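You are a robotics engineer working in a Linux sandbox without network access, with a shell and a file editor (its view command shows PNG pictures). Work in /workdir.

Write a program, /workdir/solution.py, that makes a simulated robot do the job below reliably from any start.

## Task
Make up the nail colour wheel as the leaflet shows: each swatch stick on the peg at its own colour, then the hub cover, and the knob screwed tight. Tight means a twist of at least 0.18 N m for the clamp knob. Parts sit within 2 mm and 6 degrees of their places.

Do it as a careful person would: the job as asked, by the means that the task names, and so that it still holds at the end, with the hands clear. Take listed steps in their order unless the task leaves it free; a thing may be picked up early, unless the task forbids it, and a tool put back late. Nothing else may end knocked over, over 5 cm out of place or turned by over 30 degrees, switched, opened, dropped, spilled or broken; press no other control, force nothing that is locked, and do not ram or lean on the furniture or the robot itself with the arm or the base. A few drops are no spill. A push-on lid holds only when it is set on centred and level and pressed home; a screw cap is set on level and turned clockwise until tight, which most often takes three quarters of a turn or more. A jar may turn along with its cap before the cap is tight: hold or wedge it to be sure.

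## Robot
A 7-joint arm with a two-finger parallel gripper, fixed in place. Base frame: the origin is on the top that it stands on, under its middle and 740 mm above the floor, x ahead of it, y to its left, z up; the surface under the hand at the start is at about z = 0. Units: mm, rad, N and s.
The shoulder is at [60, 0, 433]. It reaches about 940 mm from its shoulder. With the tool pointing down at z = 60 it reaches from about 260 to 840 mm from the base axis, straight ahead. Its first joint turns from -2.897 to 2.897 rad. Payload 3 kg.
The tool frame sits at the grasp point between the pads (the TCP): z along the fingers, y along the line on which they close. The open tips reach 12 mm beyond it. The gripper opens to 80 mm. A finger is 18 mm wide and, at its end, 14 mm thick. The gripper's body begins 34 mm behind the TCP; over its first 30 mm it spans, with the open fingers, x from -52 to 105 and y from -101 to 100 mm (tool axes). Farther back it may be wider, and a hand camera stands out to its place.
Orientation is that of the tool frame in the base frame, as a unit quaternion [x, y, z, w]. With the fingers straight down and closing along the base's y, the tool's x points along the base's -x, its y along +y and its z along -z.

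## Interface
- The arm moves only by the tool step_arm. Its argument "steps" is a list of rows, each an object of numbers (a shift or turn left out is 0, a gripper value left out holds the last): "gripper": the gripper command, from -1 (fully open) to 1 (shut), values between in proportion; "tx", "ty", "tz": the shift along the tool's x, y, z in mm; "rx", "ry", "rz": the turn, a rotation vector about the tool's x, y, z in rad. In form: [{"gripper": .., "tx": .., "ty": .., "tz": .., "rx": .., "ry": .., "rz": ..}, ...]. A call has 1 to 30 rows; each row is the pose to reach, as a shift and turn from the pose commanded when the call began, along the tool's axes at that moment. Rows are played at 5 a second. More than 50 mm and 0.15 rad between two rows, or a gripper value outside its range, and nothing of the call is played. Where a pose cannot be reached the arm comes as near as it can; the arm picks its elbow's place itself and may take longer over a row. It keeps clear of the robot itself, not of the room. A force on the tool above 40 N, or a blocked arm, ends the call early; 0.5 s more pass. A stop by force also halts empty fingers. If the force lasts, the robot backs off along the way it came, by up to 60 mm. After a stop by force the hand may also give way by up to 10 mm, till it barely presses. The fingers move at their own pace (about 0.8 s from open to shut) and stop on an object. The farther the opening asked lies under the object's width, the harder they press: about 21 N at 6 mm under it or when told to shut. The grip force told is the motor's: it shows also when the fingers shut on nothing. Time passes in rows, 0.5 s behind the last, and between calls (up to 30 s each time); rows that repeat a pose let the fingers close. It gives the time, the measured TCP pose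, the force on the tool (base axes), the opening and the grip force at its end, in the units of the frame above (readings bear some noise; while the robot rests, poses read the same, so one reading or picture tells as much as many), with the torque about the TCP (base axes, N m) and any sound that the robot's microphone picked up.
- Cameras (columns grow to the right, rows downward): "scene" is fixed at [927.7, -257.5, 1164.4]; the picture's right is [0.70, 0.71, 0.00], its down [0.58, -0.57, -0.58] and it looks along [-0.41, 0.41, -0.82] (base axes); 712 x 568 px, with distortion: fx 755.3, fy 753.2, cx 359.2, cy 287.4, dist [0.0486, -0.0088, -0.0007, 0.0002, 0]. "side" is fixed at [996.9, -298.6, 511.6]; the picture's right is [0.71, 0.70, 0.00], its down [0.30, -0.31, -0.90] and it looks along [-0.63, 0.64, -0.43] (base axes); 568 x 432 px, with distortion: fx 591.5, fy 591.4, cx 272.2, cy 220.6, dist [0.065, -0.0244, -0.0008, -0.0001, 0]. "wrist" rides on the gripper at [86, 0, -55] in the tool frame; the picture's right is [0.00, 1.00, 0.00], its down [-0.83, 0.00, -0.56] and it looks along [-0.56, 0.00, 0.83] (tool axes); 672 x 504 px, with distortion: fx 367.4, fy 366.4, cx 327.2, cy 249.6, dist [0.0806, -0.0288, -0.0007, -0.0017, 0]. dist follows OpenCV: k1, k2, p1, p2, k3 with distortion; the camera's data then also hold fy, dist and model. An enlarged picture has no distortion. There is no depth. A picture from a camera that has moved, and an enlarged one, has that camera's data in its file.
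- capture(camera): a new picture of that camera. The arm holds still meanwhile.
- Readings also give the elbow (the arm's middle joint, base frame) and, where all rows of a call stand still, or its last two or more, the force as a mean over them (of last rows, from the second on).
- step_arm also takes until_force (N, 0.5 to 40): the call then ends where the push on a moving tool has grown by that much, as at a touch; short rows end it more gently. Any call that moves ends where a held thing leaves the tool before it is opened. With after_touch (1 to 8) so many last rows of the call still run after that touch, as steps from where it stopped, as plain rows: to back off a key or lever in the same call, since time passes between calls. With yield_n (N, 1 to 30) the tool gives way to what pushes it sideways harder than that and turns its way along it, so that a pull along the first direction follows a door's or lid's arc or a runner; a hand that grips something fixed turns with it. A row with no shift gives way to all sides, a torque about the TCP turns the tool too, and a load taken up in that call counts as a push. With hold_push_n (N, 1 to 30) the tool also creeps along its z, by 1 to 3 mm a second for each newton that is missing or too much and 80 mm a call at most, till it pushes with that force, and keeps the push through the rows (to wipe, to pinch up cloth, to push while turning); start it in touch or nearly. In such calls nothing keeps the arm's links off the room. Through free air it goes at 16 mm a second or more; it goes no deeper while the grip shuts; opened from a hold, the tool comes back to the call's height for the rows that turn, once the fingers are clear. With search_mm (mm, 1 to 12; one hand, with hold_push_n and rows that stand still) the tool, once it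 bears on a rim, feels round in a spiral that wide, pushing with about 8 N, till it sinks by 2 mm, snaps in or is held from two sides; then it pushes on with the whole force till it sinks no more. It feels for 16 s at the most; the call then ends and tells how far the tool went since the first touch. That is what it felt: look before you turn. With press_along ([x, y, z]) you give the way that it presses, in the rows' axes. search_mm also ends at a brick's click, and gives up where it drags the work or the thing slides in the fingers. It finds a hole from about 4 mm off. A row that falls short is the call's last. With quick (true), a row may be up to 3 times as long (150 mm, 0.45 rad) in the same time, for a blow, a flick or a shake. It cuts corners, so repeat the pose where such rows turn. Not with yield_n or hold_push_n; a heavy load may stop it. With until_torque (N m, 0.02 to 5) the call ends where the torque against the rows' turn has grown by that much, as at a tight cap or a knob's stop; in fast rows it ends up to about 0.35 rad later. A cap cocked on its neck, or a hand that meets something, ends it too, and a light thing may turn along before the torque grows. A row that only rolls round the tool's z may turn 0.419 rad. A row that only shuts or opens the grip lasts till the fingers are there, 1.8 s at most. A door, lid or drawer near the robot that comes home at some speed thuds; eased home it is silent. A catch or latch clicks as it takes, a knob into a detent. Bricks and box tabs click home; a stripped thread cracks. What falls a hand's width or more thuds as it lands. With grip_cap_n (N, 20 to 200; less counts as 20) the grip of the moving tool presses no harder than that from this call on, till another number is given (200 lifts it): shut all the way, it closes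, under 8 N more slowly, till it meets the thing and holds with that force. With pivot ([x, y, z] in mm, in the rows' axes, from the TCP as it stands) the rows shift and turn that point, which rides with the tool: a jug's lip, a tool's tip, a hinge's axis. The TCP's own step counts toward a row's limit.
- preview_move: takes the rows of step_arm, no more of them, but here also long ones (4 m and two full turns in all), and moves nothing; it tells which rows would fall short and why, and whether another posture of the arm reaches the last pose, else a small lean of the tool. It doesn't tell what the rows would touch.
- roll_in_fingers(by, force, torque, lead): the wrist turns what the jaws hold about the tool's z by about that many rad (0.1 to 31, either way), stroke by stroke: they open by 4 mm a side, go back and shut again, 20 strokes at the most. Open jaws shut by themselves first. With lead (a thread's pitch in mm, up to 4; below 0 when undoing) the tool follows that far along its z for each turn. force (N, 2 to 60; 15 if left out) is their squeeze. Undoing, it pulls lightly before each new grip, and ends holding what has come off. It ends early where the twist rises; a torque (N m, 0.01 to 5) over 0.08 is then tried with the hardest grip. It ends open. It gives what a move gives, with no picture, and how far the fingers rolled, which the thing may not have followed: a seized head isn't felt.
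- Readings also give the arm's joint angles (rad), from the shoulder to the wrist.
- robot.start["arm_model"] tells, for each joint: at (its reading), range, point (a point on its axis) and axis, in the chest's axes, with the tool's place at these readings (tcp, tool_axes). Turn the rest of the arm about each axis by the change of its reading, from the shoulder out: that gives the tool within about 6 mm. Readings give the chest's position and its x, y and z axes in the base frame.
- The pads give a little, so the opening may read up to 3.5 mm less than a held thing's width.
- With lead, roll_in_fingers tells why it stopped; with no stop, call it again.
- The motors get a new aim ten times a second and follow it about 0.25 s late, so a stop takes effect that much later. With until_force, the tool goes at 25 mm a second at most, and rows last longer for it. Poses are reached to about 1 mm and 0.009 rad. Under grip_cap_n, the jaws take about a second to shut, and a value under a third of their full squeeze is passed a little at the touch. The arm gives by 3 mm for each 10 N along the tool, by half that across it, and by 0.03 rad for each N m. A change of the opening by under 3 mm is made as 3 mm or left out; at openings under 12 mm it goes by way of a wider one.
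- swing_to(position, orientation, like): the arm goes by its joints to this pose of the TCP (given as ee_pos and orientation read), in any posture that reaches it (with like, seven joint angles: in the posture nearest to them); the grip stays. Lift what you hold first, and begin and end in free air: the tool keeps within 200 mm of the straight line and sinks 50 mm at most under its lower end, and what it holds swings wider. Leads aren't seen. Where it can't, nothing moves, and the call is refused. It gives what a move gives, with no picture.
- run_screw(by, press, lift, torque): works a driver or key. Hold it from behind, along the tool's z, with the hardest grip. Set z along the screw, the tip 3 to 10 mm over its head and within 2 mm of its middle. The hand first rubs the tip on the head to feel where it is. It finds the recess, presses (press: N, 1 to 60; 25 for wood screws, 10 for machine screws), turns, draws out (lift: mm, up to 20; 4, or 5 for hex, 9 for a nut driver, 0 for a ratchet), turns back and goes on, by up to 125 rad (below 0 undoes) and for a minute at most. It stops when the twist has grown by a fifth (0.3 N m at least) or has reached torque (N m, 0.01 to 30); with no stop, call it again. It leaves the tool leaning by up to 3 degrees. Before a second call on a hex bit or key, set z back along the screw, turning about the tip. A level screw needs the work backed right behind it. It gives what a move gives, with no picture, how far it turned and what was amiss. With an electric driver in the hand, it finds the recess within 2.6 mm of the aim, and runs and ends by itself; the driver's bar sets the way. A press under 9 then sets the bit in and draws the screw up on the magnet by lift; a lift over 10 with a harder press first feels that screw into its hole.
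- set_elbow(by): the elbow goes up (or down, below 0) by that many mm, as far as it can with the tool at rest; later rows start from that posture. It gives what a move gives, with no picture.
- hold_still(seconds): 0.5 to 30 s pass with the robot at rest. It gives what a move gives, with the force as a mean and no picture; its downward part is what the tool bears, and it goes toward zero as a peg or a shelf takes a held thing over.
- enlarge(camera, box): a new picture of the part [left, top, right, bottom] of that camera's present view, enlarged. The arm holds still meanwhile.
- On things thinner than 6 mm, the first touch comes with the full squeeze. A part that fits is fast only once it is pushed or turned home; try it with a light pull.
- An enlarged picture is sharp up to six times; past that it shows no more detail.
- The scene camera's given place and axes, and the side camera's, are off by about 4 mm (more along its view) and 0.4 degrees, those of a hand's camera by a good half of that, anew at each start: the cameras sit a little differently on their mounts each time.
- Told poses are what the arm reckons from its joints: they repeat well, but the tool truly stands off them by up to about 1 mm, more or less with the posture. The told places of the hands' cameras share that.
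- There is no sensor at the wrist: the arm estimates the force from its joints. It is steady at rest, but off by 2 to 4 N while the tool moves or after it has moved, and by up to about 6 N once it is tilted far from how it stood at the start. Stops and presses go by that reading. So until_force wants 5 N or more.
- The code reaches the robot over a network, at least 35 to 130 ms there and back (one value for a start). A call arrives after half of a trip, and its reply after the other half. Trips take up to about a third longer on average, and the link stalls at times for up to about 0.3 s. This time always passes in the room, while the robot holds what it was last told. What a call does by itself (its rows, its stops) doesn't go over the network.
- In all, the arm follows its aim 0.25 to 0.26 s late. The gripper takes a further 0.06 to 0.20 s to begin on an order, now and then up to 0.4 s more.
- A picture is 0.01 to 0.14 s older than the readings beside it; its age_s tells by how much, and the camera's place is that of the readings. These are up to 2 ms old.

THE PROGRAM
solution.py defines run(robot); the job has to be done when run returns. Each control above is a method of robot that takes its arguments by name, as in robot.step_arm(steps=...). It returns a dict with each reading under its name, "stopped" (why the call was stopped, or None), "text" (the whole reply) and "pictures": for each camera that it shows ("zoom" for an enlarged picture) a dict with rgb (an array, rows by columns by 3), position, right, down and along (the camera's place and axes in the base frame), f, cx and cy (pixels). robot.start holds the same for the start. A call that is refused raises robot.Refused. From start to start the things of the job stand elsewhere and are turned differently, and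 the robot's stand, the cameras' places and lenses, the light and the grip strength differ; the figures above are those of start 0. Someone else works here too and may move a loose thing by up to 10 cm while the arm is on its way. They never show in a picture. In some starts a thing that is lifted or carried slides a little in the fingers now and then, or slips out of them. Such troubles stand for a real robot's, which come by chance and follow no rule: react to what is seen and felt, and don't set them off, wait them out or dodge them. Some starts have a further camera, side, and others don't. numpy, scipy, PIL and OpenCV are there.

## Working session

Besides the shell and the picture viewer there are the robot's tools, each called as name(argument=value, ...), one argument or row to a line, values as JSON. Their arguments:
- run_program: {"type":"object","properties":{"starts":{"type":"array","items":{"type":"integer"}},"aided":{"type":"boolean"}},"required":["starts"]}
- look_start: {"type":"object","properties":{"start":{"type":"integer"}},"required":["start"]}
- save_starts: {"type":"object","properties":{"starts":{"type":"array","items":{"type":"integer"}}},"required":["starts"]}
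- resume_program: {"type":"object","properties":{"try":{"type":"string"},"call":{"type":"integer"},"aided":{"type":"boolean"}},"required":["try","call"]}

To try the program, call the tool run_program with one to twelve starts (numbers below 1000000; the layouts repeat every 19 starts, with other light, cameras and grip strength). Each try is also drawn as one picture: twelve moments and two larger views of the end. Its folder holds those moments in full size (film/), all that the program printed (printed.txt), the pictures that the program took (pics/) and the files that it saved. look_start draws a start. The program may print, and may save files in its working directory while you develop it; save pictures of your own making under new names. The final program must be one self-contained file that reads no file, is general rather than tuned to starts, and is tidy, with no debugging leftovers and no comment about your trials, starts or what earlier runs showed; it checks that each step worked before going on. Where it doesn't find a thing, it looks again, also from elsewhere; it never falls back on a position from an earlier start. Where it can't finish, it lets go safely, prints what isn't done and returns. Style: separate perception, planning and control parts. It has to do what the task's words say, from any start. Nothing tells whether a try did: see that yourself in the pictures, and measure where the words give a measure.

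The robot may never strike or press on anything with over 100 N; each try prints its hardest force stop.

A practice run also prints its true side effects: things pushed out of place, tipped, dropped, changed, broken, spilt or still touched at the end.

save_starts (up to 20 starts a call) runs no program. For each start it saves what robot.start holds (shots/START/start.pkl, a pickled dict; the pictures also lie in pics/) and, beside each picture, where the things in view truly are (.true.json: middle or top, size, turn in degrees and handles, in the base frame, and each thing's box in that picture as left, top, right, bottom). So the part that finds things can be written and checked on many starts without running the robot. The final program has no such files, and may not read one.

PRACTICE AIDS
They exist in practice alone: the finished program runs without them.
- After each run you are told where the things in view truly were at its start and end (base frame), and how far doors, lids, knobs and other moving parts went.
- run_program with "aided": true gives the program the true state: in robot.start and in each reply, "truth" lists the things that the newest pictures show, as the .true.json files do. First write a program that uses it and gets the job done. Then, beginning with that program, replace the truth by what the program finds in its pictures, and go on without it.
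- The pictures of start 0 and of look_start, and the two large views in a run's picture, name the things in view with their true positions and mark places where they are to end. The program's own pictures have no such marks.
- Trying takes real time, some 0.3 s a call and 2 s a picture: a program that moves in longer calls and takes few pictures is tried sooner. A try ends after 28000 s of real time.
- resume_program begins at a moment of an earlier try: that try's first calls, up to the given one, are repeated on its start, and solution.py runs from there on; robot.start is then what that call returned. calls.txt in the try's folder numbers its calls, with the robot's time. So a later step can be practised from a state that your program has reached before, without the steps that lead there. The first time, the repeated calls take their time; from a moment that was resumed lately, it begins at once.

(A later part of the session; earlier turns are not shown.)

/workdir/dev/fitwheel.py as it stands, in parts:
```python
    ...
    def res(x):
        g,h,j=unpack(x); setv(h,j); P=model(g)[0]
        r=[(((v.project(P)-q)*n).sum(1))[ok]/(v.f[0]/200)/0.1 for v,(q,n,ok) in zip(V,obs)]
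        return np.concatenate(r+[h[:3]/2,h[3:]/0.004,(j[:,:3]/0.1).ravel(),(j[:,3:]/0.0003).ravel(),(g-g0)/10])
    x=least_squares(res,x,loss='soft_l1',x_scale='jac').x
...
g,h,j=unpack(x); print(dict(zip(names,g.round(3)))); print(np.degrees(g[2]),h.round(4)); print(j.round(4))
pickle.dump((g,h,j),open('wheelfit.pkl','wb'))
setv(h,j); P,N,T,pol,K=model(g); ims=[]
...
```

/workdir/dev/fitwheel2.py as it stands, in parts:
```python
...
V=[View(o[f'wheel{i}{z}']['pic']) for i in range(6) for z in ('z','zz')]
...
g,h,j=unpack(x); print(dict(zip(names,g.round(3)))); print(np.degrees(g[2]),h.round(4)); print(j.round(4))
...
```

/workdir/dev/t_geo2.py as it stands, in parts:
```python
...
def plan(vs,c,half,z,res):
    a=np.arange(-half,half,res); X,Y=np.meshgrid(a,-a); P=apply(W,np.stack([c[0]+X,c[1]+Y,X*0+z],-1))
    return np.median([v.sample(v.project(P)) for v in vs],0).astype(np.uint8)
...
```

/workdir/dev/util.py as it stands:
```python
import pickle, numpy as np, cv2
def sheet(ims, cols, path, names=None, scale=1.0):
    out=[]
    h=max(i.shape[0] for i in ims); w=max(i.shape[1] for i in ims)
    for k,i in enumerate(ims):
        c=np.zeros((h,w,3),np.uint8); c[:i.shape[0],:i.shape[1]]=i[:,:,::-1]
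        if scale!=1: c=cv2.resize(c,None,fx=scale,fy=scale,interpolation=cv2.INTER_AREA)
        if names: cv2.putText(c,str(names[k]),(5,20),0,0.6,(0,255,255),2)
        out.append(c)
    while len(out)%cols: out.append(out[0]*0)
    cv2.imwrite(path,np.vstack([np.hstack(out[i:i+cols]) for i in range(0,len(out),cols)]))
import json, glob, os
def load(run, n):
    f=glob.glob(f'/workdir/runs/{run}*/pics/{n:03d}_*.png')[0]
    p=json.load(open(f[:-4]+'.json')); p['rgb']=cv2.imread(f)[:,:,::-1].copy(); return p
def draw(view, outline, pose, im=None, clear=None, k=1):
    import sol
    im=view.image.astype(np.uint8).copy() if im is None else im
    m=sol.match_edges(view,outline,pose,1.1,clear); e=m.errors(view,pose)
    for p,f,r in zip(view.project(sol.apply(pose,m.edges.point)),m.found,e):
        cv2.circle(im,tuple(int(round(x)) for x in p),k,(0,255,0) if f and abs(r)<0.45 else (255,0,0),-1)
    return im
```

View /workdir/dev/a.png

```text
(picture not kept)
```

View /workdir/dev/b.png

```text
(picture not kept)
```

```bash
cd /workdir/dev; sed -e 's|h\[:3\]/2,h\[3:\]/0.004|(h[:3]-np.array([1.8,-0.33,-0.34]))/np.array([1,0.03,0.03]),h[3:]/0.004|' -e "s/wheelfit.pkl/wheelfit2.pkl/" -e '/^for z in (22,26/,$d' fitwheel.py > fitwheel2.py; cat >> fitwheel2.py <<'EOF'
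c=g[:2]; e=np.array([np.cos(g[2]),np.sin(g[2])])
def pl(vs,r,half,z,res): return np.median([v.plan(c+r*e,half,z,res,g[2]) for v in vs],0).astype(np.uint8)
zs=(59,59.7,60.4,61.1,28,28.7,29.4,30.1,25.5,26.5,27.5,28.5)
sheet([pl(V[1::2],0,6,z,0.04) for z in zs[:4]]+[pl(V[1::2],31,6,z,0.04) for z in zs[4:8]]+[pl(V[::2],77,12,z,0.08) for z in zs[8:]],4,'b.png',zs)
EOF
python3 fitwheel2.py | head -9
```

```text
4 3182 0.05852366256620809
3 3312 0.04974944370504097
2 3303 0.04753573754167987
1.2 3278 0.046479816242875865
1.0 3247 0.04661612096094254
{'x': np.float64(453.641), 'y': np.float64(333.752), 'th': np.float64(-1.616), 'zf': np.float64(9.035), 'gap': np.float64(1.417), 'wedge': np.float64(0.026), 'rh': np.float64(40.852), 'zh': np.float64(21.259), 'ri': np.float64(73.96), 'zr': np.float64(21.527), 'ro': np.float64(79.83), 'rob': np.float64(83.0), 'zb': np.float64(-0.0), 'rhb': np.float64(35.876), 'rib': np.float64(72.75)}
-92.61854606979357 [ 1.9824e+00 -3.2990e-01 -3.3990e-01  8.0000e-04  8.0000e-04 -0.0000e+00]
[[-2.640e-02  1.710e-02 -8.030e-02  9.000e-04  2.000e-04  5.000e-04]
 [ 3.600e-02 -2.990e-02  6.420e-02  2.000e-04  9.000e-04  5.000e-04]
```

View /workdir/dev/b.png

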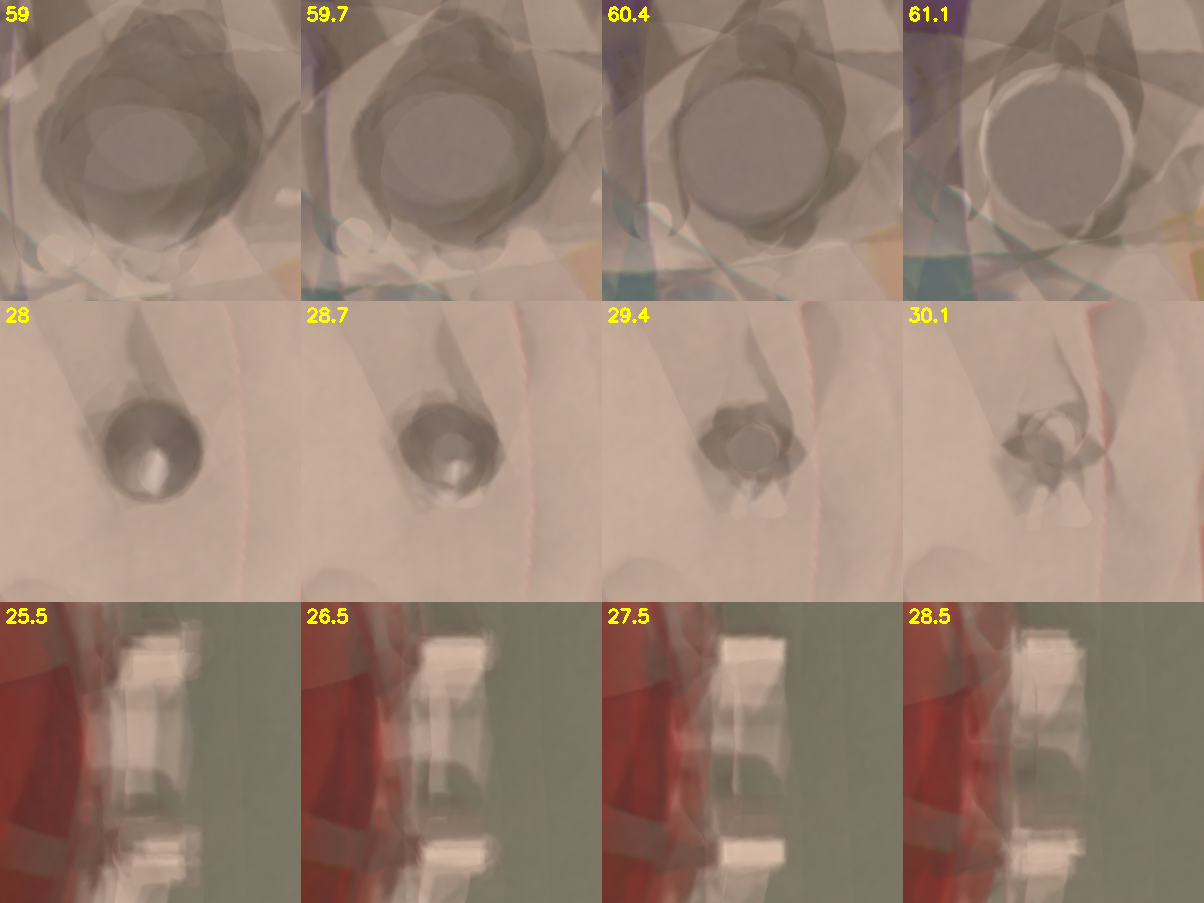

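```bash
cd /workdir && ls -R . | head -80 && cat src/p0_head.py
```

```text
.:
__pycache__
dev
pics
runs
shots
solution.py
src
start0

./__pycache__:
solution.cpython-313.pyc

./dev:
a.png
all1.png
all2.png
b.png
base.py
c.png
fitstick.py
fitwheel.py
fitwheel2.py
geo.py
layouts.pkl
mk.sh
sol.py
t_geo.py
t_geo2.py
t_wheel.py
util.py
wheelfit.pkl
wheelfit2.pkl

./pics:

./runs:
002_start1
003_start13
004_start13
005_start13
006_start13

./runs/002_start1:
pics

./runs/002_start1/pics:
000_scene.json
000_scene.png
000_side.json
000_side.png
000_wrist.json
000_wrist.png

./runs/003_start13:
calls.txt
film
film.png
out.pkl
pics
printed.txt
solution.py

./runs/003_start13/film:
00_0s.png
01_0s.png
02_6s.png
03_6s.png
04_6s.png
05_6s.png
06_12s.png
07_12s.png
08_12s.png
09_12s.png
10_12s.png
11_12s.png

./runs/003_start13/pics:
000_scene.json
000_scene.png
"""Makes up the nail colour wheel: twelve swatch sticks, the hub cover, the clamp knob.

The file has four parts: the product's and the hand's dimensions, perception, planning and
control. Lengths are in mm, angles in rad. A thing's pose is a 4 x 4 matrix in the base frame.
"""
from dataclasses import dataclass, field
from itertools import product

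import cv2
import numpy as np
from scipy.ndimage import gaussian_filter1d
from scipy.optimize import least_squares, linear_sum_assignment
from scipy.spatial.transform import Rotation

# ======================================================================================
# Dimensions
# ======================================================================================

# The colours in the leaflet's order, which runs clockwise round the wheel, with their
# brightness (red, green, blue) as a share of the white plastic's.
COLOURS = {
    "red": (0.82, 0.14, 0.18), "orange": (1.03, 0.50, 0.14), "yellow": (1.03, 0.92, 0.15),
    "green": (0.22, 0.66, 0.32), "teal": (0.15, 0.72, 0.75), "blue": (0.15, 0.27, 0.88),
    "purple": (0.45, 0.22, 0.72), "pink": (0.98, 0.58, 0.75), "brown": (0.42, 0.24, 0.17),
    "black": (0.16, 0.17, 0.17), "grey": (0.54, 0.57, 0.62), "white": (1.0, 1.0, 1.0),
}
SECTOR = 2 * np.pi / len(COLOURS)

# Wheel: origin under its middle, x through the red sector.
WHEEL_RADIUS = 83.0
FLOOR_Z, SEAT_Z, TAB_TOP, PEG_TOP, POST_TOP = 10.2, 23.0, 28.5, 30.0, 60.0
HUB_RADIUS, RIM_INNER, RIM_OUTER, PEG_CIRCLE, POST_RADIUS = 40.8, 73.2, 79.5, 31.0, 4.0
DIVIDER_HALF_ANGLE = 0.0258
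BEVEL = 0.4

# Stick: origin in the middle of the hole on the upper face, x towards the nail.
BAR_END, BAR_HALF_WIDTH, BAR_THICKNESS, HOLE_RADIUS = -6.0, 5.0, 5.0, 2.6
NAIL_ROOT, NAIL_TIP = 51.2, 83.0
NAIL_MIDDLE, NAIL_AXES = np.array([61.0, 0.0, -1.5]), np.array([21.8, 8.9, 3.5])

# Cover and knob: origin in the middle of the top.
COVER_HEIGHT, COVER_RADIUS, BOSS_HEIGHT, BOSS_RADIUS, BORE_RADIUS = 21.0, 40.0, 12.5, 14.0, 4.5
KNOB_HEIGHT, KNOB_RADIUS, KNOB_GRIP_HEIGHT = 21.0, 15.9, 14.0
TIGHT_TORQUE = 0.18

# Parts boards.
BOARD_TOP, RAIL_TOP = 20.0, 31.0


# ======================================================================================
# Geometry
# ======================================================================================

def frame(position=(0.0, 0.0, 0.0), turn=(0.0, 0.0, 0.0)):
    """The pose with this position and rotation vector."""
    pose = np.eye(4)
    pose[:3, :3] = cv2.Rodrigues(np.array(turn, float))[0]
    pose[:3, 3] = position
    return pose


def level(position, yaw=0.0):
    return frame(position, (0.0, 0.0, yaw))


def apply(pose, points):
    return np.asarray(points, float) @ pose[:3, :3].T + pose[:3, 3]


def inverse(pose):
    return np.linalg.inv(pose)


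def heading(pose):
    return float(np.arctan2(pose[1, 0], pose[0, 0]))


def tilt(pose):
    return float(np.arccos(np.clip(pose[2, 2], -1.0, 1.0)))


def wrap(angle):
    return (angle + np.pi) % (2 * np.pi) - np.pi


def unit(angle):
    angle = np.asarray(angle, float)
    return np.stack([np.cos(angle), np.sin(angle), np.zeros_like(angle)], -1)


def apart(a, b):
    """The distance of two points as seen from above."""
    return float(np.hypot(a[0] - b[0], a[1] - b[1]))


def corners(low, high):
    return np.array(list(product(*zip(low, high))), float)


def cylinder(radius, low, high):
    ring = radius * unit(np.linspace(0, 2 * np.pi, 24, endpoint=False))
    return np.vstack([ring + [0, 0, low], ring + [0, 0, high]])
```

```bash
cd /workdir && cat src/p1_see.py
```

```text
# ======================================================================================
# Perception
# ======================================================================================

class View:
    """A picture with its camera. `mount` corrects the camera's told pose."""

    def __init__(self, picture, mount=np.eye(4)):
        self.image = np.asarray(picture["rgb"], np.float32)
        axes = np.column_stack([picture["right"], picture["down"], picture["along"]])
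        self.told = frame(picture["position"], Rotation.from_matrix(axes).as_rotvec())
        self.pose = self.told @ mount
        self.focal = np.array([picture["f"], picture.get("fy", picture["f"])], float)
        self.centre = np.array([picture["cx"], picture["cy"]], float)
        self.distortion = np.array(picture.get("dist", np.zeros(5)), float)
        self.clear = np.zeros(self.image.shape[:2], np.uint8)
        self.clear[3:-3, 3:-3] = 1

    @property
    def eye(self):
        return self.pose[:3, 3]

    def project(self, points):
        local = (np.asarray(points, float) - self.eye) @ self.pose[:3, :3]
        depth = np.maximum(local[..., 2], 1.0)
        x, y = local[..., 0] / depth, local[..., 1] / depth
        k1, k2, p1, p2, k3 = self.distortion
        r2 = np.minimum(x * x + y * y, 2.5)
        gain = 1 + r2 * (k1 + r2 * (k2 + r2 * k3))
        bent = np.stack([x * gain + 2 * p1 * x * y + p2 * (r2 + 2 * x * x),
                         y * gain + 2 * p2 * x * y + p1 * (r2 + 2 * y * y)], -1)
        return np.clip(bent * self.focal + self.centre, -2e4, 2e4)

    def pixels_per_mm(self, points):
        return self.focal[0] / np.maximum((points - self.eye) @ self.pose[:3, 2], 1.0)

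    def sample(self, pixels, layer=None):
        """The values of the picture, or of a layer of its size, at these pixels."""
        layer = self.image if layer is None else layer
        grid = np.atleast_2d(pixels[..., 0]), np.atleast_2d(pixels[..., 1])
        values = cv2.remap(layer, *(g.astype(np.float32) for g in grid), cv2.INTER_LINEAR)
        return values.reshape(pixels.shape[:-1] + layer.shape[2:])

    def shows(self, points, clear=None):
        return self.sample(self.project(points), self.clear if clear is None else clear) > 0

    def colour(self, points):
        """The median colour of those of the points that are in sight, or None."""
        seen = self.shows(points)
        return np.median(self.sample(self.project(points))[seen], axis=0) if seen.sum() > 2 else None

    def without(self, solids, margin=1.0):
        """The mask of what is in sight past these convex solids, given by their corners."""
        clear = self.clear.copy()
        for points in solids:
            outline = cv2.convexHull(np.round(self.project(points)).astype(np.int32))
            width = min(margin * self.pixels_per_mm(points.mean(0)), 20.0)
            cv2.fillConvexPoly(clear, outline, 0)
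            cv2.polylines(clear, [outline], True, 0, int(2 * width) + 1)
        return clear

    def from_above(self, middle, half, height, step):
        """The square round `middle` on a level plane: its points, colours and mask of sight."""
        line = np.arange(-half, half + step / 2, step)
        x, y = np.meshgrid(middle[0] + line, middle[1] + line)
        points = np.stack([x, y, np.full_like(x, height)], -1)
        pixels = self.project(points)
        blur = 0.4 * step * self.pixels_per_mm(points.mean((0, 1)))
        smooth = cv2.GaussianBlur(self.image, (0, 0), float(np.clip(blur, 0.3, 4.0)))
        return points, self.sample(pixels, smooth), self.sample(pixels, self.clear)


@dataclass
class Edges:
    """Points on a thing's edges, in its own frame. `outward` points across the edge;
    `sign` is 1 where the inner side is the brighter one, -1 the darker one, 0 either."""
    point: np.ndarray
    tangent: np.ndarray
    outward: np.ndarray
    sign: np.ndarray
    feature: np.ndarray

    @staticmethod
    def of(feature, point, tangent, outward, sign, keep=True):
        point = np.asarray(point, float)
        count = len(point)
        edges = Edges(point, np.broadcast_to(tangent, point.shape), np.broadcast_to(outward, point.shape),
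                      np.full(count, sign), np.full(count, feature, "U12"))
        return edges[np.broadcast_to(keep, count)]

    @staticmethod
    def join(pieces):
        return Edges(*map(np.concatenate, zip(*(vars(piece).values() for piece in pieces))))

    def __getitem__(self, keep):
        return Edges(*(column[keep] for column in vars(self).values()))


def circle_edges(feature, eye, radius, z, sign, count, facing=(-1.0, 1.0)):
    """A level circle, or the part whose outer side faces the eye within the given cosines."""
    outward = unit((np.arange(count) + 0.5) * 2 * np.pi / count)
    point = radius * outward + [0, 0, z]
    sight = eye - point
    cosine = np.sum(sight * outward, 1) / np.linalg.norm(sight, axis=1)
    return Edges.of(feature, point, np.cross([0, 0, 1], outward), outward, sign,
                    (cosine >= facing[0]) & (cosine <= facing[1]))


def wheel_edges(eye):
    pieces = [circle_edges("hub", eye, HUB_RADIUS - BEVEL / 2, SEAT_Z - BEVEL, 1, 120, (-1, -0.03)),
              circle_edges("rim", eye, RIM_INNER, SEAT_Z - BEVEL, -1, 120, (0.05, 1)),
              circle_edges("rim", eye, RIM_OUTER - BEVEL / 2, SEAT_Z - BEVEL, 0, 120, (-1, -0.3))]
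    for index, side in product(range(len(COLOURS)), (-1, 1)):
        along = unit((index + 0.5) * SECTOR + side * DIVIDER_HALF_ANGLE)
        point = np.arange(43.0, 71.0, 3.0)[:, None] * along + [0, 0, FLOOR_Z]
        passing = point + (eye - point) * (SEAT_Z - FLOOR_Z) / (eye[2] - FLOOR_Z)
        radius = np.hypot(passing[:, 0], passing[:, 1])
        pieces.append(Edges.of("divider", point, along, side * np.cross([0, 0, 1], along), 1,
                               (radius > HUB_RADIUS + 2) & (radius < RIM_INNER - 2)))
    return Edges.join(pieces)


def nail_edges(eye):
    """The outline of the nail's front, which is half of an ellipsoid."""
    pole = (eye - NAIL_MIDDLE) / NAIL_AXES
    size = np.linalg.norm(pole)
    first = np.cross([1.0, 0.0, 0.0], pole)
    first /= np.linalg.norm(first)
    second = np.cross(pole / size, first)
    angle = np.linspace(0, 2 * np.pi, 40, endpoint=False)[:, None]
    ring = pole / size ** 2 + np.sqrt(1 - size ** -2) * (np.cos(angle) * first + np.sin(angle) * second)
    tangent = (np.cos(angle) * second - np.sin(angle) * first) * NAIL_AXES
    outward = ring / NAIL_AXES
    return Edges.of("nail", NAIL_MIDDLE + ring * NAIL_AXES, tangent / np.linalg.norm(tangent, axis=1)[:, None],
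                    outward / np.linalg.norm(outward, axis=1)[:, None], 0, ring[:, 0] > -0.2)


def stick_edges(eye):
    across = np.linspace(-3.0, 3.0, 5)
    end_z = -BAR_THICKNESS if eye[0] < BAR_END else 0.0
    pieces = [circle_edges("hole", eye, HOLE_RADIUS, 0.0, -1, 14), nail_edges(eye),
              Edges.of("end", [(BAR_END, y, end_z) for y in across], (0, 1, 0), (-1, 0, 0), 1),
              Edges.of("root", [(NAIL_ROOT, y, 0.0) for y in across], (0, 1, 0), (1, 0, 0), 0)]
    for side in (-1, 1):
        z = -BAR_THICKNESS if side * eye[1] > BAR_HALF_WIDTH else 0.0
        points = [(x, side * BAR_HALF_WIDTH, z) for x in np.arange(-3.0, 46.0, 3.0)]
        pieces.append(Edges.of("side", points, (1, 0, 0), (0, side, 0), 1))
    return Edges.join(pieces)


def cover_edges(eye):
    return Edges.join([circle_edges("disc", eye, COVER_RADIUS - BEVEL, -BOSS_HEIGHT - BEVEL, 0, 60, (-1, -0.03)),
                       circle_edges("disc", eye, COVER_RADIUS, -COVER_HEIGHT, 0, 60, (0.15, 1)),
                       circle_edges("boss", eye, BOSS_RADIUS - BEVEL, -BEVEL, 0, 30, (-1, -0.03)),
                       circle_edges("bore", eye, BORE_RADIUS, 0.0, -1, 24)])


def knob_edges(eye):
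    return Edges.join([circle_edges("top", eye, KNOB_RADIUS, 0.0, -1, 48, (-1, 0.0)),
                       circle_edges("skirt", eye, KNOB_RADIUS, -KNOB_GRIP_HEIGHT, 0, 36, (0.15, 1))])


@dataclass
class Matches:
    """Where a view shows the edges of a thing."""
    edges: Edges
    pixel: np.ndarray
    normal: np.ndarray
    scale: np.ndarray
    found: np.ndarray

    def errors(self, view, pose):
        """How far, in mm, the thing's edges at this pose lie from the ones seen."""
        offset = view.project(apply(pose, self.edges.point)) - self.pixel
        return np.sum(offset * self.normal, 1) / self.scale


def edges_in_view(view, outline, pose, clear):
    """A thing's edges that are in sight, with their pixels and outward normals in the picture."""
    edges = outline(apply(inverse(pose), view.eye))
    edges = edges[view.shows(apply(pose, edges.point), clear)] if len(edges.point) else edges
    pixel = view.project(apply(pose, edges.point))
    along = view.project(apply(pose, edges.point + 0.2 * edges.tangent)) - pixel
    across = view.project(apply(pose, edges.point + 0.2 * edges.outward)) - pixel
    normal = along[:, ::-1] * [-1, 1] / (np.linalg.norm(along, axis=1)[:, None] + 1e-9)
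    return edges, pixel, normal * np.where(np.sum(normal * across, 1) < 0, -1, 1)[:, None]


def edge_strength(slope, sign):
    """The strength of an edge from the outward slopes of the three colours."""
    rise = slope @ np.array([0.25, 0.3, 0.45], np.float32)
    return np.linalg.norm(slope, axis=-1) * (sign * rise <= 0)


def match_edges(view, outline, pose, reach, clear=None):
    """Looks for each edge up to `reach` mm to either side of where the pose puts it."""
    edges, pixel, normal = edges_in_view(view, outline, pose, clear)
    scale = view.pixels_per_mm(apply(pose, edges.point))
    if len(pixel) == 0:
        return Matches(edges, pixel, normal, scale, np.zeros(0, bool))
    span = max(reach * float(np.median(scale)), 2.0)
    steps = np.arange(-np.ceil(span) - 2, np.ceil(span) + 2.1, 0.5)
    line = pixel[:, None] + steps[:, None] * normal[:, None]
    along = normal[:, None, ::-1] * [-1, 1]
    profile = np.mean([view.sample(line + shift * along) for shift in (-1.5, -0.5, 0.5, 1.5)], axis=0)
    slope = 2 * gaussian_filter1d(np.log(profile + 25), 1.6, axis=1, order=1)
    strength = edge_strength(slope, edges.sign[:, None])
    before, at, after = strength[:, :-2], strength[:, 1:-1], strength[:, 2:]
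    peak = (at >= before) & (at > after) & (np.abs(steps[1:-1]) <= span)
    rating = peak * at * np.exp(-(steps[1:-1] / span) ** 2)
    best = np.arange(len(pixel)), rating.argmax(1)
    curve = np.minimum(before[best] - 2 * at[best] + after[best], -1e-6)
    offset = steps[1:-1][best[1]] + np.clip(0.25 * (before[best] - after[best]) / curve, -0.25, 0.25)
    found = peak[best] & (at[best] > 0.018)
    return Matches(edges, pixel + offset[:, None] * normal, normal, scale, found)


@dataclass
class Fit:
    """A fitted pose, and for each feature the share of its edges that the picture bears out."""
    pose: np.ndarray
    support: dict

    def bears_out(self, **least):
        return all(self.support.get(feature, 0.0) >= share for feature, share in least.items())

    @property
    def quality(self):
        return float(np.mean(list(self.support.values()))) if self.support else 0.0


def judge(view, outline, pose, clear=None, within=0.45):
    """How well a view bears a pose out."""
    matches = match_edges(view, outline, pose, 2.5 * within, clear)
    good = matches.found & (np.abs(matches.errors(view, pose)) < np.maximum(within, 0.8 / matches.scale))
    features = matches.edges.feature
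    return Fit(pose, {str(name): float(good[features == name].mean())
                      for name in np.unique(features) if np.sum(features == name) > 2})


def fit_pose(view, outline, guess, spread, reaches=(2.5, 1.5, 0.8), clear=None):
    """Refines a pose. `spread` tells how far it may be off along and about the thing's axes."""
    spread = np.array(spread, float)
    free = np.flatnonzero(spread)

    def moved(values):
        change = np.zeros(6)
        change[free] = values * spread[free]
        return guess @ frame(change[:3], change[3:])

    values = np.zeros(len(free))
    for reach in reaches:
        matches = match_edges(view, outline, moved(values), reach, clear)
        if matches.found.sum() < 8:
            return Fit(guess, {})
        noise = np.maximum(0.2 * reach, 0.3 / matches.scale)
        for _ in range(5):
            errors = matches.errors(view, moved(values))
            slopes = np.column_stack([matches.errors(view, moved(values + 1e-3 * step)) - errors
                                      for step in np.eye(len(free))]) / 1e-3
            weight = matches.found / (noise ** 2 + errors ** 2) / 3
            values = values - np.linalg.solve(slopes.T @ (weight[:, None] * slopes) + np.eye(len(free)),
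                                              slopes.T @ (weight * errors) + values)
    return judge(view, outline, moved(values), clear)


def best_nearby(view, outline, guess, changes, blur, clear=None):
    """Of the poses `guess @ change`, the one whose edges meet the most edges in the picture."""
    edges, _, normal = edges_in_view(view, outline, guess, clear)
    if len(normal) < 8:
        return guess
    sigma = max(blur * view.pixels_per_mm(guess[:3, 3]), 1.0)
    smooth = cv2.GaussianBlur(np.log(view.image + 25), (0, 0), sigma)
    poses = guess @ np.array(changes)
    pixels = view.project(edges.point @ poses[:, :3, :3].transpose(0, 2, 1) + poses[:, None, :3, 3])
    slope = view.sample(pixels + sigma * normal, smooth) - view.sample(pixels - sigma * normal, smooth)
    strength = edge_strength(slope, edges.sign) * (view.sample(pixels, view.clear) > 0)
    weight = np.array([np.sum(edges.feature == name) for name in edges.feature]) ** -0.5
    return poses[np.argmax((strength / (strength + 0.25)) @ weight)]


def search_outline(view, outline, height, yaws, middle, half, pivot=(0.0, 0.0, 0.0), count=30, step=1.25):
    """Level poses, best first, at which a view shows an outline within a square of a level plane."""
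    points, colours, clear = view.from_above(middle, half, height, step)
    inside = cv2.erode(clear, np.ones((5, 5), np.uint8))
    if not inside.any():
        return []
    colours = np.log(colours + 25)
    slope_x, slope_y = (cv2.Sobel(colours, cv2.CV_32F, *order) / 8 for order in ((1, 0), (0, 1)))
    total = np.sqrt(np.sum(slope_x ** 2 + slope_y ** 2, -1)) + 1e-6
    pad, directions, size = int(60 / step), 24, len(points)
    response = {}
    for index in range(directions):
        x, y, _ = unit(index * 2 * np.pi / directions).astype(np.float32)
        aligned = (edge_strength(x * slope_x + y * slope_y, 1) / total) ** 6 * total / (total + 0.04)
        response[index, 1] = np.pad(cv2.dilate(aligned * inside, np.ones((3, 3), np.uint8)), pad)
    for index in range(directions):
        response[index, -1] = response[(index + directions // 2) % directions, 1]
        response[index, 0] = np.maximum(response[index, 1], response[index, -1])
    edges = outline(np.array([0.0, 0.0, 1e4]) + pivot)
    best, best_yaw = np.zeros((size, size), np.float32), np.zeros((size, size))
    for yaw in yaws:
        turn = level((0, 0, 0), yaw)
        shifts = np.round(apply(turn, edges.point - pivot)[:, :2] / step).astype(int) + pad
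        angles = np.arctan2(edges.outward[:, 1], edges.outward[:, 0]) + yaw
        indices = np.round(angles * directions / (2 * np.pi)).astype(int) % directions
        score = np.zeros((size, size), np.float32)
        for (column, row), index, sign in zip(shifts, indices, edges.sign):
            score += response[index, sign][row:row + size, column:column + size]
        best_yaw[score > best] = yaw
        best = np.maximum(best, score)
    return [level(points[spot], best_yaw[spot]) @ frame(-np.array(pivot))
            for spot in peaks(best / len(edges.point), 0.3, int(11 / step), count)]


def peaks(score, least, spacing, count):
    """The places (row, column) of a map's highest separate peaks."""
    score, places = score.copy(), []
    while len(places) < count and score.max() > least:
        row, column = np.unravel_index(score.argmax(), score.shape)
        places.append((row, column))
        cv2.circle(score, (int(column), int(row)), spacing, 0.0, -1)
    return places


def tint(colours):
    """Brightness and two colour contrasts, on a scale on which the light only adds a constant."""
    red, green, blue = np.moveaxis(np.log(np.asarray(colours, np.float32) + 0.12), -1, 0)
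    return np.stack([0.25 * (red + green + blue), red - green, 0.5 * (red + green) - blue], -1)


def spot_wheel(view, middle=(300.0, 0.0), half=850.0, step=3.0):
    """The likeliest places of the ring of colours in a view, as (likeness, pose)."""
    points, colours, clear = view.from_above(middle, half, FLOOR_Z + 3, step)
    tints = tint(colours / max(np.percentile(view.image, 90), 1.0))
    line = np.arange(-round(RIM_INNER / step), round(RIM_INNER / step) + 1) * step
    x, y = np.meshgrid(line, line)
    ring = ((np.hypot(x, y) > HUB_RADIUS + 3) & (np.hypot(x, y) < RIM_INNER - 3)).astype(np.float32)
    mean_of = ring / ring.sum()
    variance = np.sum(cv2.filter2D(tints ** 2, -1, mean_of) - cv2.filter2D(tints, -1, mean_of) ** 2, -1)
    seen = cv2.filter2D(clear.astype(np.float32), -1, mean_of) > 0.6
    best, best_yaw = np.zeros(seen.shape, np.float32), np.zeros(seen.shape)
    for yaw in np.arange(0, 2 * np.pi, SECTOR / 3):
        sector = np.round((yaw - np.arctan2(y, x)) / SECTOR).astype(int) % len(COLOURS)
        pattern = tint(list(COLOURS.values()))[sector]
        pattern = pattern - np.sum(pattern * mean_of[..., None], (0, 1))
        pattern /= np.sqrt(np.sum(pattern ** 2 * mean_of[..., None]))
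        score = sum(cv2.filter2D(tints[..., k], -1, pattern[..., k] * mean_of) for k in range(3))
        score *= seen / np.sqrt(np.maximum(variance, 0) + 0.03)
        best_yaw[score > best] = yaw
        best = np.maximum(best, score)
    return [(float(best[spot]), level(points[spot] * [1, 1, 0], best_yaw[spot]))
            for spot in peaks(best, 0.35, int(60 / step), 3)]
```

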